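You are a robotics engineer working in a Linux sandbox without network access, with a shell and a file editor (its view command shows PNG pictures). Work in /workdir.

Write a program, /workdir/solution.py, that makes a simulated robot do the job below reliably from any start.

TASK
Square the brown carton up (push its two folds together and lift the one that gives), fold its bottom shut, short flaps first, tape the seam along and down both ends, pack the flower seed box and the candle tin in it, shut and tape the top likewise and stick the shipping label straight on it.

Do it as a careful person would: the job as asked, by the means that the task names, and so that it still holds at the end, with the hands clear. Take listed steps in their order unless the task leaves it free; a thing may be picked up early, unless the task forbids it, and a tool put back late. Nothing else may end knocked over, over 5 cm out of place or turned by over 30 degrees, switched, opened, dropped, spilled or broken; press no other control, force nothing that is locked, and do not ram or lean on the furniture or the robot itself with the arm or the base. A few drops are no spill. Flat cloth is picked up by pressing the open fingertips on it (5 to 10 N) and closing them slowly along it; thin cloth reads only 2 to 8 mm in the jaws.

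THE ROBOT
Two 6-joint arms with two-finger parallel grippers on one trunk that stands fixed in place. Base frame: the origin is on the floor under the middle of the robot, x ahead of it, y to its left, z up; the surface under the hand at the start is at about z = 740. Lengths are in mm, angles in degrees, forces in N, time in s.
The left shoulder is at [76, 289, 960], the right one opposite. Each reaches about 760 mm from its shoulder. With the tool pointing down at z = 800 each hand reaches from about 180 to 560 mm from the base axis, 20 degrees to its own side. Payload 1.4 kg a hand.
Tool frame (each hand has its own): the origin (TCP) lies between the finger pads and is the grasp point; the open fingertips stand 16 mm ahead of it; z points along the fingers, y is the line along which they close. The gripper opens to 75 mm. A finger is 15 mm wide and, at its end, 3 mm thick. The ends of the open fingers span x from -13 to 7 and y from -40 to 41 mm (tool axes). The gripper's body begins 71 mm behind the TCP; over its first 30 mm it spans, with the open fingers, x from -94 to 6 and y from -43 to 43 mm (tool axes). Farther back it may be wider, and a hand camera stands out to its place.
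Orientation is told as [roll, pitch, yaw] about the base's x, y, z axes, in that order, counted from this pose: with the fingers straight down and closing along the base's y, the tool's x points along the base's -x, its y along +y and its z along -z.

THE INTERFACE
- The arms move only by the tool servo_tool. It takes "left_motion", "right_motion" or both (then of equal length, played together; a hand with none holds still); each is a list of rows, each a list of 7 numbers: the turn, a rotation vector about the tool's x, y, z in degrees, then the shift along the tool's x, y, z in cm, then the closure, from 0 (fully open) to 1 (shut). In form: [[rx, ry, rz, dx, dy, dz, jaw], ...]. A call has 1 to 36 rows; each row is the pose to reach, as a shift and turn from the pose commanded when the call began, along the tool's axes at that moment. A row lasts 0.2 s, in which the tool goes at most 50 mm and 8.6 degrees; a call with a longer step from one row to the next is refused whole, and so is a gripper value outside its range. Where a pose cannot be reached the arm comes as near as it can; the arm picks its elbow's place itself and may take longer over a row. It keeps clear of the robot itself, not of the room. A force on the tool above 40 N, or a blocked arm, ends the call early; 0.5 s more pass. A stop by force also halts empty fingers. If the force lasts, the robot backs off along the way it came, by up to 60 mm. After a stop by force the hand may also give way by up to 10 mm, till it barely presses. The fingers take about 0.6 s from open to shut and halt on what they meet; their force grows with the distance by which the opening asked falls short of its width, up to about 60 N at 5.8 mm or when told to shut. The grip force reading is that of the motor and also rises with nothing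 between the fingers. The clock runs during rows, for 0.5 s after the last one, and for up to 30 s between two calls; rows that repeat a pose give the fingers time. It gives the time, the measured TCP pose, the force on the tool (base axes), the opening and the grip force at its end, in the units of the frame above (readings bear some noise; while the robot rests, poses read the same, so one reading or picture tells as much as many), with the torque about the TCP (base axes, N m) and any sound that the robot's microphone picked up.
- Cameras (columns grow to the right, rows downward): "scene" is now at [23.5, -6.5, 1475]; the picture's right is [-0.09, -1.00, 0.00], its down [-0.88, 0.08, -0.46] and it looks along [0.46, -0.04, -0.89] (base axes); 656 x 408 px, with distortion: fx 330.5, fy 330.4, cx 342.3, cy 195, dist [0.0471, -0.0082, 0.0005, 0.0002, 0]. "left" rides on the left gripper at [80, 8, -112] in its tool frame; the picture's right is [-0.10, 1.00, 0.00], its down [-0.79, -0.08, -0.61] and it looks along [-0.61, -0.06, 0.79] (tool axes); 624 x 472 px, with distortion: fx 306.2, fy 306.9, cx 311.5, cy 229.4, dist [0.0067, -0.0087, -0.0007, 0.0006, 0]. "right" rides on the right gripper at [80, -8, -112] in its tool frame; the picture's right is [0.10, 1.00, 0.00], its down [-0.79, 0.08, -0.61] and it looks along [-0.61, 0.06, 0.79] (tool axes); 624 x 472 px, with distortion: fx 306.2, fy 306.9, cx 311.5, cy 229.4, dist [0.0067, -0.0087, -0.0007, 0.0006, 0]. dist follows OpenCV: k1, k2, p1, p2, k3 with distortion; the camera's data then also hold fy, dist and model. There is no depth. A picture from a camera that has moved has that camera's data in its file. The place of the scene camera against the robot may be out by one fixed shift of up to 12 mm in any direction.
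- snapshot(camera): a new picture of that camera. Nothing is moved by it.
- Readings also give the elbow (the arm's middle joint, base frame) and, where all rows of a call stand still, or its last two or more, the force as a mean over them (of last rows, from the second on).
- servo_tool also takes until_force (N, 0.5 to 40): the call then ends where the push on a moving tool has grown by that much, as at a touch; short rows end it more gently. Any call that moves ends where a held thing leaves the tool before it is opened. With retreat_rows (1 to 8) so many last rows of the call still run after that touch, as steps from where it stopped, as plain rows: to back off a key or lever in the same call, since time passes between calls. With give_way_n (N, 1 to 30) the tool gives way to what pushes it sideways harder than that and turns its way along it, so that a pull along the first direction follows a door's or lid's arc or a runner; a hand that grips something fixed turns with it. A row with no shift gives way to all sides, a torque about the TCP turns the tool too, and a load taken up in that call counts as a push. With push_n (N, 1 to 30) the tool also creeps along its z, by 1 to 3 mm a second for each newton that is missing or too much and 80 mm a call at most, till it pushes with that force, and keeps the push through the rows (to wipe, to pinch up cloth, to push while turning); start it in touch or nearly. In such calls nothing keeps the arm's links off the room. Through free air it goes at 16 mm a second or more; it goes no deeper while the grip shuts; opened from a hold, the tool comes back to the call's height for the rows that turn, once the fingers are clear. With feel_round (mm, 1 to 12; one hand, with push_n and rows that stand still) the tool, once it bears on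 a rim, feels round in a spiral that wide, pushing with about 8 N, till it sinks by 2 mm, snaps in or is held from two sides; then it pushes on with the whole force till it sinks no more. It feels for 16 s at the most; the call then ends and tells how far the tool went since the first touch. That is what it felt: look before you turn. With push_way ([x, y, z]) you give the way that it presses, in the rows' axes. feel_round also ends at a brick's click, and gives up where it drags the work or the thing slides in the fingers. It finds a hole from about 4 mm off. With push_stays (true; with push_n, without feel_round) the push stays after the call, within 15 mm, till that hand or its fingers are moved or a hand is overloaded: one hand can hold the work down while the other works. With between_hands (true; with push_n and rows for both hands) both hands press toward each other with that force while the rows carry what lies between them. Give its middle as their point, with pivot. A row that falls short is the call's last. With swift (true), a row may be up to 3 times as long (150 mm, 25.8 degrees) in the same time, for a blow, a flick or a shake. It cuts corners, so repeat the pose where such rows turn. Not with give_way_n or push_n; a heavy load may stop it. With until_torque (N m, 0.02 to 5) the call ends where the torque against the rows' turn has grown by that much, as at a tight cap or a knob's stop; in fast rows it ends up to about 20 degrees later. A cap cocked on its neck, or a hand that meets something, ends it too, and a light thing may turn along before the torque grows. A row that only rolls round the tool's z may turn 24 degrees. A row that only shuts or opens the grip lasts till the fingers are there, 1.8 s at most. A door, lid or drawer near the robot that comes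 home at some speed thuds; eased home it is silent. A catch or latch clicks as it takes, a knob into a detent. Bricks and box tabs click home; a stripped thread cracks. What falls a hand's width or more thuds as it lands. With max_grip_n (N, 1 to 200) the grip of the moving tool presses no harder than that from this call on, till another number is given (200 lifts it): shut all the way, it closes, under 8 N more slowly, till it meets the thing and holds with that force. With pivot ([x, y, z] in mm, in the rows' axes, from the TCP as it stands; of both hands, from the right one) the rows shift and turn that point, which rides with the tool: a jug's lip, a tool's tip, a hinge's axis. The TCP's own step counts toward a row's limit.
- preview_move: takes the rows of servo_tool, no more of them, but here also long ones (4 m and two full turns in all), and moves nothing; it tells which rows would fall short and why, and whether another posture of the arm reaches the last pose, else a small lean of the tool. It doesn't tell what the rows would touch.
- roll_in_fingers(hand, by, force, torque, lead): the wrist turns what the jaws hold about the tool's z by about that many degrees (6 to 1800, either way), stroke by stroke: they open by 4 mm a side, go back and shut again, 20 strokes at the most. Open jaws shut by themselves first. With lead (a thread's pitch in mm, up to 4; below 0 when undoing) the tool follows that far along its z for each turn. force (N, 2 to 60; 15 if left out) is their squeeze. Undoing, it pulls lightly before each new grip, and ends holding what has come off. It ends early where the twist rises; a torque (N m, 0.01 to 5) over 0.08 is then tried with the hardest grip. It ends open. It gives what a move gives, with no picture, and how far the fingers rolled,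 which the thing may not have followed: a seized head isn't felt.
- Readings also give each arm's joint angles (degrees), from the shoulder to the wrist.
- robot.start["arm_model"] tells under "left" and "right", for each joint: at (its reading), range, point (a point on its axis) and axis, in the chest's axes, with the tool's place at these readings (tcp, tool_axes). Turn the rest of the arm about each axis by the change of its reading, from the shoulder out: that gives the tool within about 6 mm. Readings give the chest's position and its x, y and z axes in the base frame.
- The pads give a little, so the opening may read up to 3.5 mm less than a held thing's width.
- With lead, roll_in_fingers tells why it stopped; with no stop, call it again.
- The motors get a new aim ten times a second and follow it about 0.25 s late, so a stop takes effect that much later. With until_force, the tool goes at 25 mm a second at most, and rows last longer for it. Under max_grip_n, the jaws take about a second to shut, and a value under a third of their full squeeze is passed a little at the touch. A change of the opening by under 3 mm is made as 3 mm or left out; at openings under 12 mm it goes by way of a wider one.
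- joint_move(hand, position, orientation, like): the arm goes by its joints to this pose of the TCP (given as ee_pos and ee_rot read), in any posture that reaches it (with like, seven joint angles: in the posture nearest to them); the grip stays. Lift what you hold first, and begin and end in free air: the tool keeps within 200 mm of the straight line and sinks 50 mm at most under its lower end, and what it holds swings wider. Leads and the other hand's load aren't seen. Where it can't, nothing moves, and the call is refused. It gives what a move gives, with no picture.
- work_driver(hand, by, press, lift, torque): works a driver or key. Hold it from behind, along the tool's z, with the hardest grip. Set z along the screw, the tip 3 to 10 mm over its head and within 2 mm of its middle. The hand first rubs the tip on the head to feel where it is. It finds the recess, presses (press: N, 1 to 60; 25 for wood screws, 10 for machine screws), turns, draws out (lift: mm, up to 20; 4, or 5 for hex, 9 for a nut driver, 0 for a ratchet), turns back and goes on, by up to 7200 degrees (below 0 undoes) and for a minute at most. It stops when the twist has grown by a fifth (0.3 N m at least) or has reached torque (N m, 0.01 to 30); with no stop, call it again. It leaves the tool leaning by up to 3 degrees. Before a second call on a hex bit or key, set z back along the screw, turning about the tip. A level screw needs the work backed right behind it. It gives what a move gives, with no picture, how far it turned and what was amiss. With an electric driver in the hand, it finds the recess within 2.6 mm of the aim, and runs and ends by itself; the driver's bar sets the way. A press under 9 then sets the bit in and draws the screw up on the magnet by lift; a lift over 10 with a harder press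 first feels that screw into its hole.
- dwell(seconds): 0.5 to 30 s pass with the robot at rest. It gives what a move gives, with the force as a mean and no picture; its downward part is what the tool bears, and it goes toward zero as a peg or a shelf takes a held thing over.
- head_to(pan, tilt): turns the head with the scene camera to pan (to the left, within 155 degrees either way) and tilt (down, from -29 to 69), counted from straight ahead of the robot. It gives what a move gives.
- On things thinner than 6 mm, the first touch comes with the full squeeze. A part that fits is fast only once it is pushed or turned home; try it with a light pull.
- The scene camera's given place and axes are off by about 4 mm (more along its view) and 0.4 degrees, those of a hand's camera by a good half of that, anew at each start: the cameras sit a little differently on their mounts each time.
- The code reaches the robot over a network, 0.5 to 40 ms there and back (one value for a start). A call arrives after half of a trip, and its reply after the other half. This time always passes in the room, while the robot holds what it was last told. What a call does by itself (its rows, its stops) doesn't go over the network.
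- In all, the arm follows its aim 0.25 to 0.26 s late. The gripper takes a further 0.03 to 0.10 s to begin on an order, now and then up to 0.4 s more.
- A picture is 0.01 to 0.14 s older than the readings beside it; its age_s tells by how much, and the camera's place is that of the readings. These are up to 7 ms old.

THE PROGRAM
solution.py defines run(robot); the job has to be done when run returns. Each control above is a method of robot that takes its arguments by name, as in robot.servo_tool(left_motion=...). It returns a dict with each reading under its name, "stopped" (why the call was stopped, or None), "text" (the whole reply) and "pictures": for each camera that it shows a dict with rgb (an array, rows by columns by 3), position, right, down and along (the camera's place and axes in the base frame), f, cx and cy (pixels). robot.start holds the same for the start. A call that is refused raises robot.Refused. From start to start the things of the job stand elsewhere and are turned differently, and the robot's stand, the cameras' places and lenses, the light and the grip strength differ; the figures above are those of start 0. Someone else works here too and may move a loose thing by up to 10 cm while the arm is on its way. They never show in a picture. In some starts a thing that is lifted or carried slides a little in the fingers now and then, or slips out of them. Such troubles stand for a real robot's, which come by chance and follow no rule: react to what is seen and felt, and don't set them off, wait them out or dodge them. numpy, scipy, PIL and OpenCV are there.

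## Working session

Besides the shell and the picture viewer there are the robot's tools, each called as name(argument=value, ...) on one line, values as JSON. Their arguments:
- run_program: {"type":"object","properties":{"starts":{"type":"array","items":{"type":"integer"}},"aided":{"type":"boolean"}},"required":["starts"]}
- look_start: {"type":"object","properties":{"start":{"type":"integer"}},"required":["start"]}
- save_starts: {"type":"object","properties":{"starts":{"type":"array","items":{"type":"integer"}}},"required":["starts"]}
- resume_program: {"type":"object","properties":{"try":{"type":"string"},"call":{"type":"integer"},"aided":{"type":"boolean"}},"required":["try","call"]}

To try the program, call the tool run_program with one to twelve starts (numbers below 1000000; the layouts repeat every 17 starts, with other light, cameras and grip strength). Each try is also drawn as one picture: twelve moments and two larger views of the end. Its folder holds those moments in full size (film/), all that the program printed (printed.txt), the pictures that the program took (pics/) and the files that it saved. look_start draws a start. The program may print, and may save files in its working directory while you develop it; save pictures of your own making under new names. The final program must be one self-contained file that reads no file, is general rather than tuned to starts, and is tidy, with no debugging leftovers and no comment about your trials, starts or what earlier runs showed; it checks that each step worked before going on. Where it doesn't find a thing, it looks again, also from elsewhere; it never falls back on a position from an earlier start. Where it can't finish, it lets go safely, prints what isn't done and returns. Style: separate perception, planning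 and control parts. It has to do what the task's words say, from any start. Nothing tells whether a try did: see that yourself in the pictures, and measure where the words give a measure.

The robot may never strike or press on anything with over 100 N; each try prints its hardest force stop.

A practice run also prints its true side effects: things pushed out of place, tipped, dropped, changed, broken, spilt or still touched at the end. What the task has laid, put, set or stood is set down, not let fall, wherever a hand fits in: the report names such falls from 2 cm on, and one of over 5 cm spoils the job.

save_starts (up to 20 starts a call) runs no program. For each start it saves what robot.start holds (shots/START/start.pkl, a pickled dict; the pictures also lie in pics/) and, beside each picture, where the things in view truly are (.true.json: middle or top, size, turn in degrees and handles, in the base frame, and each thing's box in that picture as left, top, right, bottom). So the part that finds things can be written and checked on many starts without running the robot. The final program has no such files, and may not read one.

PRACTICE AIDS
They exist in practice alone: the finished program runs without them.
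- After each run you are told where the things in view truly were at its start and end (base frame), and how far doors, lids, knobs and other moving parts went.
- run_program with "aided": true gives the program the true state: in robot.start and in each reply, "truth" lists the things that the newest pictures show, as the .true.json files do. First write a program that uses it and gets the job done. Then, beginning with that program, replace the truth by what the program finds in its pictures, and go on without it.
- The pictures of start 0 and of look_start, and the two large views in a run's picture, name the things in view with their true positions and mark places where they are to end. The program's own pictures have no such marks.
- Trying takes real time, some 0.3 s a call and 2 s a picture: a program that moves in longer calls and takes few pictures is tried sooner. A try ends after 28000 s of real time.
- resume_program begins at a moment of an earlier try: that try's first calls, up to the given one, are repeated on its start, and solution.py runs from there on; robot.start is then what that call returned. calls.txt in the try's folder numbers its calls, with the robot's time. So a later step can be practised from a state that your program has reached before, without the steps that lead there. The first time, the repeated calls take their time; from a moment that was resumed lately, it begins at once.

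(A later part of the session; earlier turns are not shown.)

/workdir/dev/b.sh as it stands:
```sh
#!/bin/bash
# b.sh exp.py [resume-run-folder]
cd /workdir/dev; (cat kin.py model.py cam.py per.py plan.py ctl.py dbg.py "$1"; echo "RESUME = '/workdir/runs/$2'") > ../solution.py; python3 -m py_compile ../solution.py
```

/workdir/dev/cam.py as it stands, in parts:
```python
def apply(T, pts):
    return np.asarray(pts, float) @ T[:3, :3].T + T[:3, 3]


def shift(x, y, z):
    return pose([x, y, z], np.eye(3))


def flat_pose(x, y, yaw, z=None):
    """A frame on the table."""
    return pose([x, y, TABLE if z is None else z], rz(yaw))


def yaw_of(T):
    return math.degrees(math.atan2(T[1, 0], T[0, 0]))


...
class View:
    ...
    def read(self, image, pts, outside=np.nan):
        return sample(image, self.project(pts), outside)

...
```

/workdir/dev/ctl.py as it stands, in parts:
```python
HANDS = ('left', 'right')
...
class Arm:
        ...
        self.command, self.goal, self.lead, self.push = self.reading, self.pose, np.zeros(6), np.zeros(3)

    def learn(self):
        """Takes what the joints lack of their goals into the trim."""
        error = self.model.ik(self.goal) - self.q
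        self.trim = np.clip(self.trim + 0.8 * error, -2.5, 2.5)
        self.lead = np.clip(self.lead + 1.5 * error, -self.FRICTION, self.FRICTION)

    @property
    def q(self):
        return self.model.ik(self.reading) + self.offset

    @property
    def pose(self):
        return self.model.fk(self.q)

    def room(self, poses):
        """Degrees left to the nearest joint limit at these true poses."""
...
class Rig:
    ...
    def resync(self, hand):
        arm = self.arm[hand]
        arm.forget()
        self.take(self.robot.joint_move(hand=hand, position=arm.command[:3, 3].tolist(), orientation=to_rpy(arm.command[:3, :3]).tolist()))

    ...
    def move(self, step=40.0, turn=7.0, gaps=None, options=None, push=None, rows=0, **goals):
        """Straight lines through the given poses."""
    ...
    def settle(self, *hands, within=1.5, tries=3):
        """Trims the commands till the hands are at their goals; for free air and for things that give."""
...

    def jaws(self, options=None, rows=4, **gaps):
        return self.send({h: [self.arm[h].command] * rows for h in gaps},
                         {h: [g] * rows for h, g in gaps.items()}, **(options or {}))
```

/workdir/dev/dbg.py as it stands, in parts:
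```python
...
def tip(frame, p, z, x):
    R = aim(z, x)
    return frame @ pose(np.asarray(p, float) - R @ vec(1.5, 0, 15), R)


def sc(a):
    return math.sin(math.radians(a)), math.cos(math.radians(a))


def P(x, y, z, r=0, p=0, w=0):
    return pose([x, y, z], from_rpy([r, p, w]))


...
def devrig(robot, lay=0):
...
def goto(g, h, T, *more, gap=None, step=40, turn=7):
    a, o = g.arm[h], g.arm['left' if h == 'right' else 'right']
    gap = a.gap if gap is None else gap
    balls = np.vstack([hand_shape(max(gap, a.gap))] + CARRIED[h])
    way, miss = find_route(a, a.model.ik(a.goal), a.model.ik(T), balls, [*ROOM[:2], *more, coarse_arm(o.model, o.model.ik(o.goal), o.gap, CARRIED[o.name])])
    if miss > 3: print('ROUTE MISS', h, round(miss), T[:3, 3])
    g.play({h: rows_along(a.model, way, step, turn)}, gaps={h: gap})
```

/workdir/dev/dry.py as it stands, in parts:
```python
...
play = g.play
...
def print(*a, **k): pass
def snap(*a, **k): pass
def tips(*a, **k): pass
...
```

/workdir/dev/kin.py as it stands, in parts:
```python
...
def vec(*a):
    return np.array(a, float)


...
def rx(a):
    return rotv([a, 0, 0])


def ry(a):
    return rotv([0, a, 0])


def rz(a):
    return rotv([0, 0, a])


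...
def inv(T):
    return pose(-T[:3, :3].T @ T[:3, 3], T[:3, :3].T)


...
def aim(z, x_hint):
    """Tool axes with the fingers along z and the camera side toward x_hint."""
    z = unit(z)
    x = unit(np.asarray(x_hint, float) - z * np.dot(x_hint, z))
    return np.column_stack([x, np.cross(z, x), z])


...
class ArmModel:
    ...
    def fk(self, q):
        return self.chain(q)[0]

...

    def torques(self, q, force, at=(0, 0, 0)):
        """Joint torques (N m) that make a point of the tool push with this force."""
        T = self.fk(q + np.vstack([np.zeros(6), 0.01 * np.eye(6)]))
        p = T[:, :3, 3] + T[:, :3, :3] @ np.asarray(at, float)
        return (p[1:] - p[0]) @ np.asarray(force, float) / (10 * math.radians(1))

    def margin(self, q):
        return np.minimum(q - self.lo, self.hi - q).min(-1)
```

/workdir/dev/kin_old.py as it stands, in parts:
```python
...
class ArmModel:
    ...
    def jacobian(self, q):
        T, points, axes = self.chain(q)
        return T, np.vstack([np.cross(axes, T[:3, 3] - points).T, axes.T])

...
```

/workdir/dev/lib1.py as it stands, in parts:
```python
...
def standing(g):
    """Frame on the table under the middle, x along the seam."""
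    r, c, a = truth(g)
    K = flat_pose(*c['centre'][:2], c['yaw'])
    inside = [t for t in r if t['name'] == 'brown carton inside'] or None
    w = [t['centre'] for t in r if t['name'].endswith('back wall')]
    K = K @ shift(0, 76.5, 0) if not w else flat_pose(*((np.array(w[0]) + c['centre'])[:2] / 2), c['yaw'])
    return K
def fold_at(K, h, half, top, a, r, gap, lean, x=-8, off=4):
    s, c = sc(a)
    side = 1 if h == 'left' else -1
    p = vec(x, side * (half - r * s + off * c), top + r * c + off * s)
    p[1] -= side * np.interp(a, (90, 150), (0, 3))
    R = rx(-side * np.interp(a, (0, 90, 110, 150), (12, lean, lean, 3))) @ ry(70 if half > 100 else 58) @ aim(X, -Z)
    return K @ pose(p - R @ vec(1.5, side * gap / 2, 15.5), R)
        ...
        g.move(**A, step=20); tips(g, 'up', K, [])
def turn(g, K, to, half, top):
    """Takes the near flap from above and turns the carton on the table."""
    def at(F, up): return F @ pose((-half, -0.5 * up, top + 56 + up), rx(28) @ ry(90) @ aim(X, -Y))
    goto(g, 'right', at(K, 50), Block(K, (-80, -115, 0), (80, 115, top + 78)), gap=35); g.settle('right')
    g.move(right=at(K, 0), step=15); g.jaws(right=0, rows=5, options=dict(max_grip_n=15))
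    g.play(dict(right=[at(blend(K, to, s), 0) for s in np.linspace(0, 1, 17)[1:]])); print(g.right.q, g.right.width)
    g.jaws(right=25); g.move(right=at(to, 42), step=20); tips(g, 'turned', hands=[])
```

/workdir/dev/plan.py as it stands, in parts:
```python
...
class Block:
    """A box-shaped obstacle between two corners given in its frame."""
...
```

resume_program(try="runs/032_start15", call=59, aided=true)

```text
start 15: the program ran to its end; ended at 156 s after 96 calls; force stops 0; side effects: wo carton back bottom is still touched; wo carton front bottom is still touched; picture: runs/041_start15/film.png
truly, at the start (base frame, mm): brown carton middle [369.0, -47.0, 742.0], turned -66.0 degrees; flower seed box middle [374.0, 279.0, 760.0], turned -20.0 degrees; brown carton inside top [329.0, -65.0, 818.0], turned -66.0 degrees; candle tin middle [447.0, 159.0, 761.0], turned -176.0 degrees; shipping label middle [537.0, 191.0, 815.0], turned -100.0 degrees; brown carton left bottom flap middle [277.0, -50.0, 748.0], turned to 0.0 degrees (shut 90.0, open 0.0); brown carton front bottom flap middle [288.0, -84.0, 742.0], turned to 0.0 degrees (shut 90.0, open 0.0); brown carton left wall middle [355.0, -15.0, 748.0], turned to 2.0 degrees (shut 90.0, open 0.0); brown carton left top flap middle [432.0, 20.0, 748.0], turned to 0.0 degrees (shut 90.0, open 0.0); brown carton back bottom flap middle [350.0, -220.0, 751.0], turned to 0.0 degrees (shut 90.0, open 0.0); brown carton front top flap middle [450.0, -10.0, 742.0], turned to 0.0 degrees (shut 90.0, open 0.0); brown carton back wall middle [431.0, -183.0, 751.0], turned to 178.0 degrees (shut 90.0, open 0.0); brown carton back top flap middle [512.0, -147.0, 751.0], turned to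 0.0 degrees (shut 90.0, open 0.0); spare tape roll middle [385.0, 405.0, 764.0], turned -90.0 degrees; label feeder middle [563.0, 186.0, 777.0], turned -100.0 degrees; spare printer roll middle [605.0, 375.0, 780.0], turned -90.0 degrees
truly, at the end (base frame, mm): brown carton middle [409.0, -66.0, 866.0], turned -179.0 degrees; flower seed box middle [374.0, 279.0, 760.0], turned -20.0 degrees; brown carton inside top [410.0, -143.0, 911.0], turned -179.0 degrees; candle tin middle [447.0, 159.0, 761.0], turned -176.0 degrees; shipping label middle [537.0, 191.0, 815.0], turned -100.0 degrees; brown carton front bottom flap middle [409.0, -56.0, 954.0], turned to -15.1 degrees (shut 90.0, open 0.0); brown carton back bottom flap middle [407.0, -182.0, 923.0], turned to 80.9 degrees (shut 90.0, open 0.0); brown carton right bottom flap middle [335.0, -145.0, 914.0], turned to 89.3 degrees (shut 90.0, open 0.0); brown carton back wall middle [408.0, -220.0, 866.0], turned to 91.6 degrees (shut 90.0, open 0.0); brown carton left bottom flap middle [482.0, -141.0, 914.0], turned to 88.9 degrees (shut 90.0, open 0.0); brown carton right wall middle [297.0, -145.0, 866.0], turned to 88.4 degrees (shut 90.0, open 0.0); brown carton left wall middle [520.0, -141.0, 866.0], turned to 88.4 degrees (shut 90.0, open 0.0); brown carton front top flap middle [409.0, -66.0, 778.0], turned to -0.5 degrees (shut 90.0, open 0.0); brown carton right top flap middle [297.0, -145.0, 782.0], turned to -0.0 degrees (shut 90.0, open 0.0); brown carton left top flap middle [520.0, -141.0, 782.0], turned to 0.0 degrees (shut 90.0, open 0.0); leaflet middle [709.0, -204.0, 873.0], turned -88.0 degrees
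truly, parts that move: brown carton left bottom flap turns from 90 (shut) to 0 (open) degrees: 0 at the start, 0 to 143.3 on the way, 88.9 at the end; brown carton front bottom flap turns from 90 (shut) to 0 (open) degrees: 0 at the start, -15.2 to 15.8 on the way, -15.1 at the end; brown carton left wall turns from 90 (shut) to 0 (open) degrees: 2 at the start, 2 to 88.7 on the way, 88.4 at the end; brown carton left top flap turns from 90 (shut) to 0 (open) degrees: 0 at the start, 0 to 0 on the way, 0 at the end; brown carton back bottom flap turns from 90 (shut) to 0 (open) degrees: 0 at the start, -1.5 to 82.1 on the way, 80.9 at the end; brown carton front top flap turns from 90 (shut) to 0 (open) degrees: 0 at the start, -4.7 to 1.9 on the way, -0.5 at the end; brown carton back wall turns from 90 (shut) to 0 (open) degrees: 178 at the start, 91.3 to 178 on the way, 91.6 at the end; brown carton back top flap turns from 90 (shut) to 0 (open) degrees: 0 at the start, -0.2 to 6.5 on the way, 6.5 at the end
15 l [-1.  2.  1.] F[-1.  5.  1.] r [4. 1. 2.] F[ 0. -5.  2.]  [] LB=12 Lw=84 RB=14 carton [319, -117, 866] y-92 t90;
40 l [-2.  8.  3.] F[1. 3. 6.] r [ 6. -1.  3.] F[-0. -3.  3.]  [] LB=29 Lw=84 RB=33 carton [320, -117, 866] y-92 t90;
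65 l [-1.  1. -3.] F[-0.  2.  5.] r [ 4. -0.  2.] F[ 0. -2.  4.]  [] FB=-2 LB=66 Lw=86 RB=59 carton [319, -119, 866] y-93 t90;
90 l [-1. -4. -3.] F[ 1. -1.  3.] r [-3.  5. -1.] F[2. 1. 4.]  [] FT=2 LB=91 Lw=88 RB=87 carton [315, -121, 866] y-94 t90;
115 l [-1. -1. -2.] F[-0. -1.  1.] r [-4.  1.  0.] F[-0.  2.  3.]  [] FT=2 LB=112 Lw=88 RB=107 carton [315, -121, 866] y-94 t90;
140 l [ 0. -2.  0.] F[-0. -2.  2.] r [-5. -0.  1.] F[-0.  3.  2.]  [] FT=2 LB=132 Lw=88 RB=128 carton [316, -121, 866] y-94 t90;
162 l [ 2. -7.  7.] F[ 1. -8.  3.] r [-3.  4.  3.] F[1. 6. 4.]  [] LB=143 Lw=87 RB=144 carton [318, -121, 866] y-94 t90;
held  [] LB=143 Lw=87 RB=144 carton [318, -121, 866] y-94 t90;
up  [] LB=90 Lw=87 RB=92 carton [318, -120, 866] y-94 t90;
[ 38.9  21.   81.1  55.  107.4  35.6] 3.0
turned  [] LB=86 Lw=88 RB=86 carton [407, -47, 866] y179 t90;
[ 402.  -123.5  740. ] -1.0000000000000029
15 l [1. 1. 3.] F[-0.  6.  3.] r [-1. -0.  3.] F[ 2. -6.  4.]  [] BB=13 FB=11 LB=86 Lw=88 RB=86 carton [407, -48, 866] y178 t90;
40 l [ 0. 14.  8.] F[-1.  6.  7.] r [ 1. -5.  4.] F[ 0. -6.  7.]  [] BB=30 FB=16 LB=86 Lw=89 RB=87 carton [407, -49, 866] y178 t90;
65 l [ 4. 28. -2.] F[1. 6. 6.] r [ 0. -6. -2.] F[-2. -3.  5.]  [] BB=62 FB=10 FT=-5 LB=87 Lw=89 RB=89 carton [407, -56, 866] y178 t90;
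STOP stopped in row 5 (left hand): the held thing left the tool; the commanded pose is now the measured one
90 l [0. 0. 0.] F[-1.  0.  3.] r [0. 0. 0.] F[-0. -2.  2.]  [] BB=82 FB=-15 LB=89 Lw=88 RB=89 carton [409, -66, 866] y-179 t90;
held  [] BB=81 FB=-15 LB=89 Lw=88 RB=89 carton [409, -66, 866] y-179 t90;
```

```bash
cd /workdir/dev
cat exp13.py; echo ------; cat exp21.py | tail -30; cat base.py | head -60; cat show.py; ls ../runs/023*/ ../runs/023*/pics
```

```text
SHOW = {'green tape gun'}
Z = vec(0, 0, 1)
G0 = flat_pose(460, -531, -11)
s_, c_ = sc(35)
GRIP = pose([-52, -16.5, 22], aim((s_, 0, -c_), (-1, 0, 0)))
ROLLER = vec(141, -51, 28)
def gun(p, beta, head=0):
    R = rz(head) @ ry(beta) @ rx(90)
    return pose(np.asarray(p, float) - R @ ROLLER, R) @ GRIP
def run(robot):
    g = devrig(robot, 15)
    robot.head_to(pan=-25, tilt=55)
    T = G0 @ GRIP
    g.move(right=[shift(0, 0, 150) @ T, shift(0, 0, 45) @ T], gaps=dict(right=45), left=P(300, 250, 950)); g.settle('right')
    g.move(right=T, step=15); g.settle('right'); rep(g, 'right'); snap(g, 'right')
    g.jaws(right=0, rows=6); rep(g, 'right'); print(g.right.grip); snap(g); snap(g, 'right')
    g.move(right=shift(0, 0, 100) @ T, step=15); rep(g, 'right'); print(g.right.torque); snap(g); snap(g, 'right')
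    g.move(right=gun((500, -200, 900), 55), step=25, turn=5); rep(g, 'right'); print(g.right.torque); snap(g); snap(g, 'right')
    for T in VIEWS:
        g.play(dict(left=joints(g, 'left', T))); snap(g, 'left')
VIEWS = [look('left', (490, -200, 860), 250, 105, 18, 0), look('left', (520, -200, 870), 210, 100, 15, 0)]
------
    """Frame on the table under the middle, x along the seam."""
    r, c, a = truth(g)
    K = flat_pose(*c['centre'][:2], c['yaw'])
    inside = [t for t in r if t['name'] == 'brown carton inside'] or None
    w = [t['centre'] for t in r if t['name'].endswith('back wall')]
    K = K @ shift(0, 76.5, 0) if not w else flat_pose(*((np.array(w[0]) + c['centre'])[:2] / 2), c['yaw'])
    return K
def fold_at(K, h, half, top, a, r, x=0, off=7):
    s, c = sc(a)
    side = 1 if h == 'left' else -1
    p = (x, side * (half - r * s + off * c), top + r * c + off * s)
    e = np.interp(a, (60, 120), (40, 62))
    return tip(K, p, (0.35, -side * sc(e)[1], -sc(e)[0]), -X)
def fold(g, K, half, top, angles, r=(54, 48), tag=''):
    g.play({h: [fold_at(K, h, half, top, a, np.interp(a, (0, 70), r)) for a in angles] for h in HANDS})
    tips(g, f'{tag}{angles[-1]}', K)
def run(robot):
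    g = devrig(robot, 15)
    g.move(left=P(300, 200, 950))
    sign = 1
    for name, z, x, gap in (('straight', (0.05, 0, -1), -X, 0), ('x20', (0.15, 0.36, -1), -X, 0), ('x45', (0.25, 1, -1), -X, 0), ('flat25', (0.47, 0, -1), -X, 0), ('flat45', (1, 0, -1), -X, 0),
                            ('bulge25', (0.2, 0.47, -1), Y, 0), ('open flat40', (0.84, 0, -1), -X, 60), ('open bulge25', (0.2, 0.47, -1), Y, 60), ('open straight', (0.05, 0, -1), -X, 60)):
        c0 = np.array(truth(g)[1]['centre'])
        def T(dy, h): return tip(np.eye(4), (c0[0], c0[1] - 60 + dy, 740 + h), z, x)
        g.move(right=T(0, 40), gaps=dict(right=gap)); g.move(right=T(0, 16)); g.move(right=T(0, 9), rows=4, push=dict(right=-5 * Z))
        p0 = g.right.pose[:3, 3]; f0 = g.right.force
        g.move(right=T(sign * 40, 9), rows=6)
        print(name, 'tip', g.right.pose[:3, 3] - p0, 'F', f0, g.right.force, 'carton', np.array(truth(g)[1]['centre']) - c0)
        g.move(right=T(sign * 35, 40), push=dict(right=0 * Z))
        sign = -sign
import pickle, json, glob, sys, os
for f in ('kin','model','cam','per'): exec(open(f'/workdir/dev/{f}.py').read())
np.set_printoptions(precision=2,suppress=True,linewidth=170)
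M={h:ArmModel(MODEL[h],vec(0.1,0,960.1)) for h in ('left','right')}
def loadpic(f):
    d=json.load(open(f[:-4]+'.json')); d['rgb']=cv2.imread(f)[:,:,::-1]; return d
def sheet(ims,cols,out,sc=1):
    ims=[cv2.resize(i,None,fx=sc,fy=sc,interpolation=cv2.INTER_AREA if sc<1 else cv2.INTER_CUBIC) for i in ims]
    h = max(i.shape[0] for i in ims); w = max(i.shape[1] for i in ims)
    ims = [cv2.copyMakeBorder(i, 0, h - i.shape[0], 0, w - i.shape[1], 0) for i in ims]
    while len(ims) % cols: ims.append(np.zeros_like(ims[0]))
    cv2.imwrite(out, np.vstack([np.hstack(ims[i:i + cols]) for i in range(0, len(ims), cols)])[:,:,::-1])
def plot(series,title='',w=400,h=280,line=False,equal=False):
    im=np.full((h,w,3),255,np.uint8)
    X=np.concatenate([np.ravel(s[0]) for s in series]);Y=np.concatenate([np.ravel(s[1]) for s in series])
    x0,x1,y0,y1=X.min(),X.max()+1e-9,Y.min(),Y.max()+1e-9
    if equal:
        k=max((x1-x0)/(w-50),(y1-y0)/(h-40)); x1=x0+k*(w-50); y1=y0+k*(h-40)
    f=lambda x,y:(int(40+(x-x0)/(x1-x0)*(w-50)),int(h-20-(y-y0)/(y1-y0)*(h-40)))
    cv2.line(im,f(x0,0),f(x1,0),(200,200,200));cv2.line(im,f(0,y0),f(0,y1),(200,200,200))
    cols=[(220,0,0),(0,150,0),(0,0,220),(200,120,0),(150,0,150),(0,150,150),(0,0,0)]
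    for i,(x,y) in enumerate(series):
        p=[f(a,b) for a,b in zip(x,y)]
        for a in p: cv2.circle(im,a,2,cols[i%7],-1)
        if line: cv2.polylines(im,[np.array(p)],False,cols[i%7])
    for t,p in ((f'{y1:.3g}',(0,22)),(f'{y0:.3g}',(0,h-22)),(f'{x0:.3g}',(35,h-5)),(f'{x1:.3g}',(w-45,h-5)),(title,(w//3,12))): cv2.putText(im,t,p,0,.4,(0,0,0))
    return im
def topdown(v,z=745,x=(100,900),y=(-850,500),k=2.0,grid=True):
    Y,X=np.meshgrid(np.arange(y[1],y[0],-k),np.arange(x[1],x[0],-k))
    p=v.project(np.stack([X,Y,0*X+z],-1)).astype(np.float32)
    im=cv2.remap(v.rgb,p[...,0],p[...,1],cv2.INTER_CUBIC)
    if grid:
        for a in range(int(np.ceil(x[0]/100))*100,int(x[1]),100):
            for b in range(int(np.ceil(y[0]/100))*100,int(y[1]),100): cv2.circle(im,(int((y[1]-b)/k),int((x[1]-a)/k)),1,(255,0,0) if b==0 or a==400 else (255,255,255),-1)
    return im
#!/usr/bin/env python3
"""show.py out cols scale files... ; hand pictures are turned upright; file:x0,y0,x1,y1 crops"""
import sys, cv2, numpy as np, os
out, cols, sc = sys.argv[1], int(sys.argv[2]), float(sys.argv[3])
ims = []
for f in sys.argv[4:]:
    crop = None
    if ':' in f:
        f, c = f.split(':'); crop = list(map(int, c.split(',')))
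    im = cv2.imread(f)
    if ('_left' in f or '_right' in f) and not os.environ.get('RAW'): im = im[::-1, ::-1].copy()
    if crop: im = im[crop[1]:crop[3], crop[0]:crop[2]]
    im = cv2.resize(im, None, fx=sc, fy=sc, interpolation=cv2.INTER_CUBIC if sc > 1 else cv2.INTER_AREA)
    cv2.putText(im, os.path.basename(f)[:-4], (3, 14), 0, 0.5, (0, 255, 255), 1)
    ims.append(im)
h = max(i.shape[0] for i in ims); w = max(i.shape[1] for i in ims)
ims = [cv2.copyMakeBorder(i, 0, h - i.shape[0], 0, w - i.shape[1], 0) for i in ims]
while len(ims) % cols: ims.append(np.zeros_like(ims[0]))
cv2.imwrite(out, np.vstack([np.hstack(ims[i:i + cols]) for i in range(0, len(ims), cols)]))
../runs/023_start15/:
calls.txt
film
film.png
pics
printed.txt
solution.py
states.pkl

../runs/023_start15/pics:
000_left.json
000_left.png
000_right.json
000_right.png
000_scene.json
000_scene.png
008_right.json
008_right.png
011_scene.json
011_scene.png
012_right.json
012_right.png
014_scene.json
014_scene.png
015_right.json
015_right.png
017_scene.json
017_scene.png
018_right.json
018_right.png
020_left.json
020_left.png
023_left.json
023_left.png
```

```bash
cd /workdir/runs/023_start15/pics; python3 ../../../dev/show.py /tmp/a.png 2 1 020_left.png 023_left.png 018_right.png 008_right.png
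```

```text
(no output)
```

View /tmp/a.png

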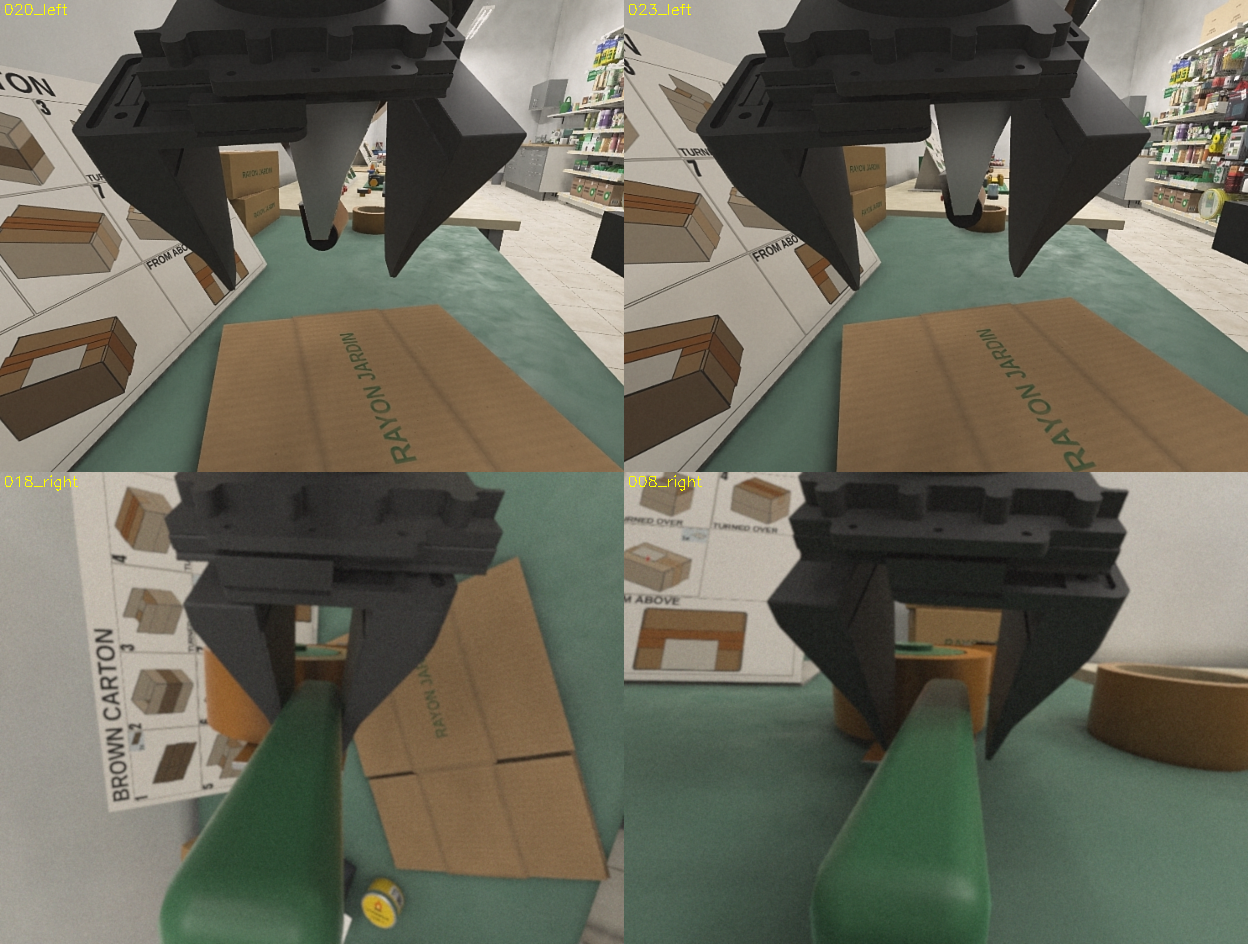

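```bash
cd /workdir/dev; python3 - <<'E'
s=open('kin.py').read()
a=s.index("    def torques(self"); b=s.index("    def margin(")
s=s[:a]+'''    def jacobian(self, q, at=(0, 0, 0)):
        """Millimetres that a point of the tool goes for each degree of each joint (6, 3)."""
        T = self.fk(q + np.vstack([np.zeros(6), 0.01 * np.eye(6)]))
        p = T[:, :3, 3] + T[:, :3, :3] @ np.asarray(at, float)
        return 100 * (p[1:] - p[0])

    def torques(self, q, force, at=(0, 0, 0)):
        """Joint torques (N m) that make a point of the tool push with this force."""
        return self.jacobian(q, at) @ np.asarray(force, float) / (1000 * math.radians(1))

'''+s[b:]
open('kin.py','w').write(s)
s=open('ctl.py').read()
s=s.replace("""    @property
    def q(self):""","""    def needed_push(self, most):
        \"\"\"The push that would bring the tool's point to its goal against a steady resistance.\"\"\"
        J = self.model.jacobian(self.q, self.point)
        compliance = J.T @ (J / self.STIFFNESS[:, None]) / (1000 * math.radians(1))
        force = self.push + 0.8 * np.linalg.solve(compliance, self.lag)
        return force * min(1.0, most / np.linalg.norm(force))

    @property
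    def lag(self):
        return apply(self.goal, self.point) - apply(self.pose, self.point)

    @property
    def q(self):""")
s=s.replace("""    def jaws(""","""    def insist(self, *hands, most=12.0, within=4.0, tries=3):
        \"\"\"Pushes harder till the hands are at their goals; tells whether they are.\"\"\"
        for left in range(tries, -1, -1):
            if max(np.linalg.norm(self.arm[h].lag) for h in hands) < within:
                return True
            if left:
                self.play({h: [self.arm[h].goal] * 2 for h in hands}, push={h: self.arm[h].needed_push(most) for h in hands})
        return False

    def jaws(""")
open('ctl.py','w').write(s)
s=open('lib1.py').read()
a=s.index("def fold_at("); b=s.index("def turn(")
s=s[:a]+'''def fold_at(K, h, half, top, a, x=-8, off=4):
    s, c = sc(a)
    side = 1 if h == 'left' else -1
    r = np.interp(a, (30, 75), (56, 48))
    gap = np.interp(a, (68, 85), (36, 10))
    p = vec(x, side * (half - r * s + off * c - np.interp(a, (90, 150), (0, 3))), top + r * c + off * s)
    R = rx(-side * np.interp(a, (0, 80, 110, 150), (12, 28, 25, 3))) @ ry(70 if half > 100 else 58) @ aim(X, -Z)
    return K @ pose(p - R @ vec(1.5, side * gap / 2, 15.5), R), gap
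def fold(g, K, half, top, end, force):
    def at(h, a): return fold_at(K, h, half, top, a)[0]
    A = {h: shift(0, 0, 35) @ at(h, -15) for h in HANDS}
    for h in HANDS[::-1]: goto(g, h, A[h], Block(K, (-80 if half > 100 else -115, -half - 5, 0), (80 if half > 100 else 115, half + 5, top + 78)), gap=36)
    g.settle(*HANDS, tries=1)
    g.move(**{h: at(h, -12) for h in HANDS}); g.settle(*HANDS)
    marks = [a for a in (-12, 0, 10, 20, 35, 50, 65, 90, 115, 140) if a < end - 8] + [end]
    for a0, a1 in zip(marks, marks[1:]):
        angles = np.linspace(a0, a1, int((a1 - a0) / 5) + 1)[1:]
        gap = [fold_at(K, 'left', half, top, a)[1] for a in angles]
        push = {h: K[:3, :3] @ (vec(0, -side, -0.3) * force if a1 == 10 else rx(side * (a1 - a0)) @ K[:3, :3].T @ g.arm[h].push) for h, side in zip(HANDS, (1, -1))}
        g.play({h: [at(h, a) for a in angles] for h in HANDS}, gaps=dict(left=gap, right=gap), push=push)
        if a1 > 0:
            ok = g.insist(*HANDS, most=2 * force)
            print(a1, ok, *[f"{h[0]} {g.arm[h].lag.round()} P{g.arm[h].push.round()}" for h in HANDS], end=''); snap(g)
    g.play({h: [at(h, a) for a in np.linspace(end, end / 2, 9)[1:]] for h in HANDS}, push=dict(left=0 * Z, right=0 * Z))
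    g.move(**A, step=20); tips(g, 'up', K, [])
'''+s[b:]
open('lib1.py','w').write(s)
E
cat > exp22.py <<'E'
def run(robot):
    g = devrig(robot, 15)
    g.resync('left')
    K = flat_pose(396, -125.5, -2)
    fold(g, K, 110, 174, 158, 4)
    g.move(left=P(300, 150, 1000, 0, -20, -20))
    K = standing(g) @ pose((0, 0, 0), rz(90))
    turn(g, K, flat_pose(410, -130, -90), 76.5, 177)
    K = standing(g) @ pose((0, 0, 0), rz(180)); print(K[:3, 3], yaw_of(K))
    fold(g, K, 75, 177, 88, 6)
    print(standing(g))
E
cat lib1.py exp22.py > /tmp/e.py; ./b.sh /tmp/e.py 032_start15
python3 dry.py lib1.py 'K = flat_pose(396, -125.5, -2); fold(g, K, 110, 174, 158, 4); show(); fold(g, K, 75, 177, 88, 6); show()'
```

```text
 r 22 q[ -3.   1. 108.  66.  93.  -0.] at[ 311. -323.  958.] l 9 q[31. 19. 67. 79. 93. 40.] at[ 371.   93. 1046.]
 r 29 q[ 6. -1. 94. 59. 83. 10.] at[ 393. -239. 1041.] l 16 q[ 41.  14.  66.  72. 102.  43.] at[ 364.   42. 1091.]
```

resume_program(try="runs/032_start15", call=59, aided=true)

```text
start 15: the program ran to its end; ended at 180 s after 168 calls; force stops 0; side effects: wo carton back bottom is still touched; wo carton front bottom is still touched; picture: runs/042_start15/film.png
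truly, at the start (base frame, mm): brown carton middle [369.0, -47.0, 742.0], turned -66.0 degrees; flower seed box middle [374.0, 279.0, 760.0], turned -20.0 degrees; brown carton inside top [329.0, -65.0, 818.0], turned -66.0 degrees; candle tin middle [447.0, 159.0, 761.0], turned -176.0 degrees; shipping label middle [537.0, 191.0, 815.0], turned -100.0 degrees; brown carton left bottom flap middle [277.0, -50.0, 748.0], turned to 0.0 degrees (shut 90.0, open 0.0); brown carton front bottom flap middle [288.0, -84.0, 742.0], turned to 0.0 degrees (shut 90.0, open 0.0); brown carton left wall middle [355.0, -15.0, 748.0], turned to 2.0 degrees (shut 90.0, open 0.0); brown carton left top flap middle [432.0, 20.0, 748.0], turned to 0.0 degrees (shut 90.0, open 0.0); brown carton back bottom flap middle [350.0, -220.0, 751.0], turned to 0.0 degrees (shut 90.0, open 0.0); brown carton front top flap middle [450.0, -10.0, 742.0], turned to 0.0 degrees (shut 90.0, open 0.0); brown carton back wall middle [431.0, -183.0, 751.0], turned to 178.0 degrees (shut 90.0, open 0.0); brown carton back top flap middle [512.0, -147.0, 751.0], turned to 0.0 degrees (shut 90.0, open 0.0); spare tape roll middle [385.0, 405.0, 764.0], turned -90.0 degrees; label feeder middle [563.0, 186.0, 777.0], turned -100.0 degrees; spare printer roll middle [605.0, 375.0, 780.0], turned -90.0 degrees
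truly, at the end (base frame, mm): brown carton middle [390.0, -42.0, 898.0], turned 178.0 degrees; flower seed box middle [374.0, 279.0, 760.0], turned -20.0 degrees; brown carton inside top [390.0, -120.0, 941.0], turned 178.0 degrees; candle tin middle [447.0, 159.0, 761.0], turned -176.0 degrees; shipping label middle [537.0, 191.0, 815.0], turned -100.0 degrees; brown carton front bottom flap middle [395.0, -47.0, 987.0], turned to 3.2 degrees (shut 90.0, open 0.0); brown carton back bottom flap middle [391.0, -196.0, 983.0], turned to 2.9 degrees (shut 90.0, open 0.0); brown carton right bottom flap middle [317.0, -119.0, 956.0], turned to 78.6 degrees (shut 90.0, open 0.0); brown carton back wall middle [385.0, -196.0, 895.0], turned to 90.3 degrees (shut 90.0, open 0.0); brown carton left bottom flap middle [465.0, -122.0, 944.0], turned to 81.9 degrees (shut 90.0, open 0.0); brown carton right wall middle [276.0, -116.0, 904.0], turned to 89.7 degrees (shut 90.0, open 0.0); brown carton left wall middle [499.0, -122.0, 889.0], turned to 89.7 degrees (shut 90.0, open 0.0); brown carton front top flap middle [384.0, -41.0, 809.0], turned to 1.3 degrees (shut 90.0, open 0.0); brown carton back top flap middle [379.0, -194.0, 806.0], turned to 0.7 degrees (shut 90.0, open 0.0); brown carton right top flap middle [270.0, -114.0, 819.0], turned to -0.0 degrees (shut 90.0, open 0.0); brown carton left top flap middle [493.0, -120.0, 804.0], turned to 0.0 degrees (shut 90.0, open 0.0)
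truly, parts that move: brown carton left bottom flap turns from 90 (shut) to 0 (open) degrees: 0 at the start, 0 to 145.4 on the way, 81.9 at the end; brown carton front bottom flap turns from 90 (shut) to 0 (open) degrees: 0 at the start, -2.3 to 26.7 on the way, 3.2 at the end; brown carton left wall turns from 90 (shut) to 0 (open) degrees: 2 at the start, 2 to 90.1 on the way, 89.7 at the end; brown carton left top flap turns from 90 (shut) to 0 (open) degrees: 0 at the start, 0 to 0 on the way, 0 at the end; brown carton back bottom flap turns from 90 (shut) to 0 (open) degrees: 0 at the start, -2.3 to 30 on the way, 2.9 at the end; brown carton front top flap turns from 90 (shut) to 0 (open) degrees: 0 at the start, -0.9 to 2.7 on the way, 1.3 at the end; brown carton back wall turns from 90 (shut) to 0 (open) degrees: 178 at the start, 89.9 to 178 on the way, 90.3 at the end; brown carton back top flap turns from 90 (shut) to 0 (open) degrees: 0 at the start, -1.1 to 2.3 on the way, 0.7 at the end
ton [318, -117, 866] y-92 t90;
50 True l [ 2. -1. -1.] P[ 0. -3. -4.] r [-2. -2. -2.] P[-1.  2. -3.]  [] BB=-2 FB=-2 LB=48 Lw=85 RB=46 carton [318, -117, 866] y-93 t90;
65 True l [0. 1. 0.] P[ 0. -1. -4.] r [-1. -3. -1.] P[-1. -0. -4.]  [] FB=-2 LB=65 Lw=86 RB=61 carton [318, -119, 866] y-93 t90;
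90 False l [-0.  1.  2.] P[-1.  3. -2.] r [ 4. -0.  3.] P[-0. -3. -2.]  [] LB=90 Lw=87 RB=87 carton [316, -121, 866] y-94 t90;
115 True l [-2. -1. -0.] P[-0.  2. -3.] r [ 2. -0. -1.] P[ 2. -2. -5.]  [] LB=111 Lw=87 RB=105 carton [319, -121, 866] y-93 t90;
140 True l [-2. -3.  1.] P[-0.  3. -2.] r [-3.  0. -2.] P[ 2. -4. -5.]  [] LB=137 Lw=87 RB=127 carton [319, -121, 866] y-93 t90;
158 True l [-1.  1. -3.] P[-0.  4. -1.] r [-3. -0. -1.] P[ 2. -5. -3.]  [] LB=145 Lw=86 RB=144 carton [319, -121, 866] y-93 t90;
up  [] LB=82 Lw=87 RB=79 carton [317, -119, 866] y-93 t90;
[ 38.6  21.1  80.7  55.4 106.8  35.9] 3.0
turned  [] LB=82 Lw=87 RB=78 carton [407, -44, 866] y179 t90;
[ 402.5 -120.5  740. ] -1.0000000000000029
10 True l [ 1.  4. -1.] P[ 0. -6. -2.] r [ 2. -2.  1.] P[ 0.  6. -2.]  [] BB=12 FB=12 LB=82 Lw=90 RB=79 carton [406, -46, 866] y177 t90;
20 True l [ 1. -3. -1.] P[ 1. -7. -5.] r [1. 4. 1.] P[ 1.  8. -4.]  [] BB=14 FB=16 LB=82 Lw=90 RB=79 carton [406, -45, 866] y177 t90;
SHORT left hand would fall short: row 2 (row 2: the arm would meet the other arm; short by 3.0 mm and 1.0 degrees; no clear posture reaches the last pose from here; it does with the tool turned by [-13.0, -
35 False l [ -1. -17.   1.] P[  2. -10.  -7.] r [-1. 11. -2.] P[ 3.  9. -8.]  [] BB=19 FB=16 FT=2 LB=82 Lw=90 RB=80 carton [406, -44, 866] y177 t90;
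50 False l [ -4. -27.   0.] P[  2. -10.  -7.] r [-5. 21. -2.] P[ 2.  9. -7.]  [] BB=21 FB=20 FT=2 LB=82 Lw=90 RB=82 carton [406, -43, 866] y177 t90;
65 False l [ -5. -30.  -9.] P[ 3. -9. -8.] r [-8. 25. -6.] P[ 3.  9. -8.]  [] BB=27 FB=27 FT=3 LB=84 Lw=90 RB=84 carton [407, -42, 866] y177 t90;
88 False l [-18. -33. -34.] P[ 3. -8. -8.] r [-23.  25. -23.] P[ 3.  8. -9.]  [] BB=30 BT=2 FB=11 LB=85 Lw=90 RB=84 carton [417, -49, 866] y179 t90;
STOP stopped in row 8 (right hand): the held thing left the tool; the commanded pose is now the measured one
STOP stopped in row 3 (right hand): the held thing left the tool; the commanded pose is now the measured one
up  [] BB=3 FB=3 LB=82 Lw=90 RB=79 carton [390, -43, 898] y178 t91;
[[  -1.    -0.     0.   387.5]
 [   0.    -1.     0.  -119. ]
 [   0.     0.     1.   740. ]
 [   0.     0.     0.     1. ]]
```

```bash
cd /workdir/dev; python3 - <<'E'
s=open('lib1.py').read()
s=s.replace("""    r = np.interp(a, (30, 75), (56, 48))
    gap = np.interp(a, (68, 85), (36, 10))
""","""    r = np.interp(a, (35, 75), (60 if half < 100 else 54, 48))
    gap = np.interp(a, (68, 85), (26 if half < 100 else 32, 10))
""")
s=s.replace("""    g.play({h: [at(h, a) for a in np.linspace(end, end / 2, 9)[1:]] for h in HANDS}, push=dict(left=0 * Z, right=0 * Z))
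""","""    g.robot.dwell(seconds=20 if half > 100 else 6); tips(g, 'held', K, [])
    g.play({h: [at(h, a) for a in np.linspace(end, max(end / 2, 70), 9)[1:]] for h in HANDS}, push=dict(left=0 * Z, right=0 * Z))
""")
s=s.replace("most=2 * force","most=force + 4").replace("gap=36)","gap=fold_at(K, h, half, top, 0)[1])")
s=s.replace("            print(a1, ok,","            if half < 100 or a1 > 130: print(a1, ok,").replace("for h in HANDS], end=''); snap(g)\n    g.robot.dwell","for h in HANDS], end=''); snap(g)\n    g.robot.dwell")
open('lib1.py','w').write(s)
E
cat lib1.py exp22.py > /tmp/e.py; ./b.sh /tmp/e.py 032_start15
```

```text
(no output)
```

resume_program(try="runs/032_start15", call=59, aided=true)

```text
start 15: the program ran to its end; ended at 207 s after 163 calls; force stops 0; side effects: none; picture: runs/043_start15/film.png
truly, at the start (base frame, mm): brown carton middle [369.0, -47.0, 742.0], turned -66.0 degrees; flower seed box middle [374.0, 279.0, 760.0], turned -20.0 degrees; brown carton inside top [329.0, -65.0, 818.0], turned -66.0 degrees; candle tin middle [447.0, 159.0, 761.0], turned -176.0 degrees; shipping label middle [537.0, 191.0, 815.0], turned -100.0 degrees; brown carton left bottom flap middle [277.0, -50.0, 748.0], turned to 0.0 degrees (shut 90.0, open 0.0); brown carton front bottom flap middle [288.0, -84.0, 742.0], turned to 0.0 degrees (shut 90.0, open 0.0); brown carton left wall middle [355.0, -15.0, 748.0], turned to 2.0 degrees (shut 90.0, open 0.0); brown carton left top flap middle [432.0, 20.0, 748.0], turned to 0.0 degrees (shut 90.0, open 0.0); brown carton back bottom flap middle [350.0, -220.0, 751.0], turned to 0.0 degrees (shut 90.0, open 0.0); brown carton front top flap middle [450.0, -10.0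, 742.0], turned to 0.0 degrees (shut 90.0, open 0.0); brown carton back wall middle [431.0, -183.0, 751.0], turned to 178.0 degrees (shut 90.0, open 0.0); brown carton back top flap middle [512.0, -147.0, 751.0], turned to 0.0 degrees (shut 90.0, open 0.0); spare tape roll middle [385.0, 405.0, 764.0], turned -90.0 degrees; label feeder middle [563.0, 186.0, 777.0], turned -100.0 degrees; spare printer roll middle [605.0, 375.0, 780.0], turned -90.0 degrees
truly, at the end (base frame, mm): brown carton middle [406.0, -49.0, 866.0], turned 179.0 degrees; flower seed box middle [374.0, 279.0, 760.0], turned -20.0 degrees; brown carton inside top [404.0, -126.0, 911.0], turned 179.0 degrees; candle tin middle [447.0, 159.0, 761.0], turned -176.0 degrees; shipping label middle [537.0, 191.0, 815.0], turned -100.0 degrees; brown carton front bottom flap middle [405.0, -79.0, 940.0], turned to 52.6 degrees (shut 90.0, open 0.0); brown carton back bottom flap middle [397.0, -173.0, 942.0], turned to 49.3 degrees (shut 90.0, open 0.0); brown carton right bottom flap middle [327.0, -125.0, 914.0], turned to 88.6 degrees (shut 90.0, open 0.0); brown carton left bottom flap middle [475.0, -126.0, 914.0], turned to 88.7 degrees (shut 90.0, open 0.0); brown carton back wall middle [397.0, -202.0, 866.0], turned to 92.4 degrees (shut 90.0, open 0.0); brown carton right wall middle [289.0, -123.0, 866.0], turned to 87.6 degrees (shut 90.0, open 0.0); brown carton left wall middle [513.0, -128.0, 866.0], turned to 87.6 degrees (shut 90.0, open 0.0); brown carton front top flap middle [406.0, -49.0, 778.0], turned to 0.5 degrees (shut 90.0, open 0.0); brown carton back top flap middle [397.0, -201.0, 778.0], turned to 1.1 degrees (shut 90.0, open 0.0); brown carton right top flap middle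 [289.0, -123.0, 782.0], turned to -0.0 degrees (shut 90.0, open 0.0); brown carton left top flap middle [513.0, -128.0, 782.0], turned to 0.0 degrees (shut 90.0, open 0.0)
truly, parts that move: brown carton left bottom flap turns from 90 (shut) to 0 (open) degrees: 0 at the start, 0 to 145.5 on the way, 88.7 at the end; brown carton front bottom flap turns from 90 (shut) to 0 (open) degrees: 0 at the start, -1.9 to 90.3 on the way, 52.6 at the end; brown carton left wall turns from 90 (shut) to 0 (open) degrees: 2 at the start, 2 to 87.7 on the way, 87.6 at the end; brown carton left top flap turns from 90 (shut) to 0 (open) degrees: 0 at the start, 0 to 0 on the way, 0 at the end; brown carton back bottom flap turns from 90 (shut) to 0 (open) degrees: 0 at the start, -1.5 to 85.5 on the way, 49.3 at the end; brown carton front top flap turns from 90 (shut) to 0 (open) degrees: 0 at the start, -0.7 to 1.7 on the way, 0.5 at the end; brown carton back wall turns from 90 (shut) to 0 (open) degrees: 178 at the start, 92.3 to 178 on the way, 92.4 at the end; brown carton back top flap turns from 90 (shut) to 0 (open) degrees: 0 at the start, 0 to 2.2 on the way, 1.1 at the end
140 True l [-1. -2.  2.] P[ 1.  1. -4.] r [-1.  0. -2.] P[ 1. -3. -4.]  [] BT=2 LB=137 Lw=87 RB=128 carton [318, -118, 866] y-95 t90;
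158 True l [-2.  3. -2.] P[ 0.  2. -4.] r [-1. -0. -1.] P[ 1. -5. -3.]  [] BT=2 LB=145 Lw=87 RB=144 carton [319, -120, 866] y-95 t90;
held  [] BT=2 LB=146 Lw=87 RB=144 carton [319, -120, 866] y-95 t90;
up  [] LB=94 Lw=87 RB=94 carton [316, -115, 866] y-95 t90;
[ 38.8  21.   81.3  55.  107.   35.3] 3.0
turned  [] LB=88 Lw=88 RB=87 carton [406, -48, 866] y179 t90;
[ 402.  -124.5  740. ] -1.0000000000000029
10 False l [ 1.  4. -2.] P[ 1. -5. -3.] r [ 0. -4. -2.] P[ 0.  3. -2.]  [] BB=13 FB=14 LB=88 Lw=88 RB=88 carton [406, -48, 866] y179 t90;
20 True l [ 0. -3. -1.] P[ 1. -5. -5.] r [-1.  3. -0.] P[ 1.  4. -4.]  [] BB=16 FB=17 LB=88 Lw=88 RB=88 carton [406, -48, 866] y179 t90;
35 False l [-1. -3.  7.] P[-0. -5. -4.] r [-1.  1.  2.] P[ 0.  5. -5.]  [] BB=34 FB=37 LB=88 Lw=88 RB=88 carton [406, -48, 866] y179 t90;
50 True l [-1. -3.  2.] P[-0. -5. -6.] r [-1. -1.  0.] P[ 0.  3. -5.]  [] BB=49 FB=50 LB=89 Lw=88 RB=89 carton [406, -48, 866] y179 t90;
65 True l [-1. -1.  0.] P[ 0. -3. -7.] r [-0. -3. -2.] P[ 0.  2. -6.]  [] BB=62 FB=66 LB=89 Lw=88 RB=89 carton [406, -49, 866] y179 t90;
88 True l [-0.  1.  2.] P[-1.  0. -6.] r [-0. -3. -1.] P[ 0. -1. -7.]  [] BB=84 FB=90 LB=90 Lw=88 RB=90 carton [406, -49, 866] y179 t90;
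held  [] BB=86 FB=90 LB=90 Lw=88 RB=90 carton [405, -49, 866] y179 t90;
up  [] BB=49 FB=53 LB=89 Lw=88 RB=89 carton [406, -49, 866] y179 t90;
[[  -1.    -0.     0.   401.5]
 [   0.    -1.     0.  -125.5]
 [   0.     0.     1.   740. ]
 [   0.     0.     0.     1. ]]
```

```bash
cd /workdir/dev
cat >> lib1.py <<'E'
s_, c_ = sc(35)
GRIP = pose([-52, -16.5, 22], aim((s_, 0, -c_), (-1, 0, 0)))
ROLLER = vec(141, -51, 28)
GUN = np.array([(x, -16.5, 29, 18) for x in (-140, -115, -90)] + [(39 + 30 * sc(a)[0], 8 + 30 * sc(a)[1], 29, 34) for a in range(0, 360, 60)] + [(105, -30, 29, 32), (141, -51, 15, 16), (141, -51, 43, 16)], float)
GUN[:, :3] = apply(inv(GRIP), GUN[:, :3])
def gun(K, x, z, beta, y=0):
    R = ry(beta) @ rx(90)
    return K @ pose(vec(x, y, z) - R @ ROLLER, R) @ GRIP
def straddle(K, x, z, az=-35, pitch=45, y=0):
    return tip(K, (x, y, z), rz(az) @ ry(pitch) @ X, -Z)
E
tail -2 ../runs/043_start15/calls.txt
python3 dry.py lib1.py '
m = g.right.model
for top in (179, 107):
  for X0, Y0, yaw in ((400,-125,0),(440,-125,0),(400,-125,20),(400,-125,-20),(400,-60,0)):
    K = flat_pose(X0,Y0,yaw)
    f = lambda x,z,bs: [int(m.margin(m.ik(gun(K,x,z,b)))) for b in bs]
    real_print(top,X0,Y0,yaw,"far",f(125,top-50,(70,80,90)),"faredge",f(115,top+12,(60,70,80)),"mid",f(0,top+12,(40,50,60,70,80)),"near",f(-125,top-50,(30,40,50,60,70,80)), m.ik(gun(K,-125,top-50,45)).round())
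'
```

```text
221 207.1 s snapshot
222 207.1 s snapshot
179 400 -125 0 far [23, 17, -14] faredge [23, 23, 1] mid [21, 21, 21, 21, 18] near [-21, 1, 12, 15, 17, 18] [ 18. -76. 159.  39.  49. 107.]
179 440 -125 0 far [24, 0, -21] faredge [23, 18, -13] mid [22, 22, 22, 22, 15] near [-3, 11, 17, 18, 19, 20] [ 11. -60. 158.  28.  43. 101.]
179 400 -125 20 far [0, -29, -46] faredge [6, -24, -40] mid [19, 13, 4, -5, -18] near [-9, -8, -4, -1, -1, -3] [-27. -14. 138.  95.  31.  -4.]
179 400 -125 -20 far [0, 0, 0] faredge [0, 0, 0] mid [-3, -7, -8, -9, -9] near [-23, -26, -27, -27, -27, -26] [ 79. -53. 159.  12. 122. 145.]
179 400 -60 0 far [10, 11, -3] faredge [11, 10, 10] mid [8, 6, 5, 5, 5] near [-3, -6, -7, -7, -6, -4] [ 54. -63. 162.  15.  81. 125.]
107 400 -125 0 far [23, 23, 9] faredge [23, 23, 22] mid [16, 21, 21, 21, 22] near [-62, -17, 3, 12, 17, 18] [ 18. -86. 176.  33.  49. 107.]
107 440 -125 0 far [24, 24, -8] faredge [23, 23, 12] mid [22, 22, 22, 22, 22] near [-38, -4, 5, 17, 19, 20] [ 11. -57. 175.   9.  43. 101.]
107 400 -125 20 far [16, -15, -33] faredge [23, 4, -26] mid [19, 24, 21, 11, 0] near [15, 13, 15, 16, 15, 12] [-27.  -4. 149.  74.  31.  -4.]
107 400 -125 -20 far [0, 0, 0] faredge [0, 0, 0] mid [-3, -7, -8, -9, -9] near [-23, -26, -27, -27, -27, -26] [ 79. -44. 175. -13. 122. 145.]
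107 400 -60 0 far [10, 11, 11] faredge [11, 10, 10] mid [8, 6, 5, 5, 5] near [-16, -7, -7, -7, -6, -4] [ 54. -59. 178.  -4.  81. 125.]
```

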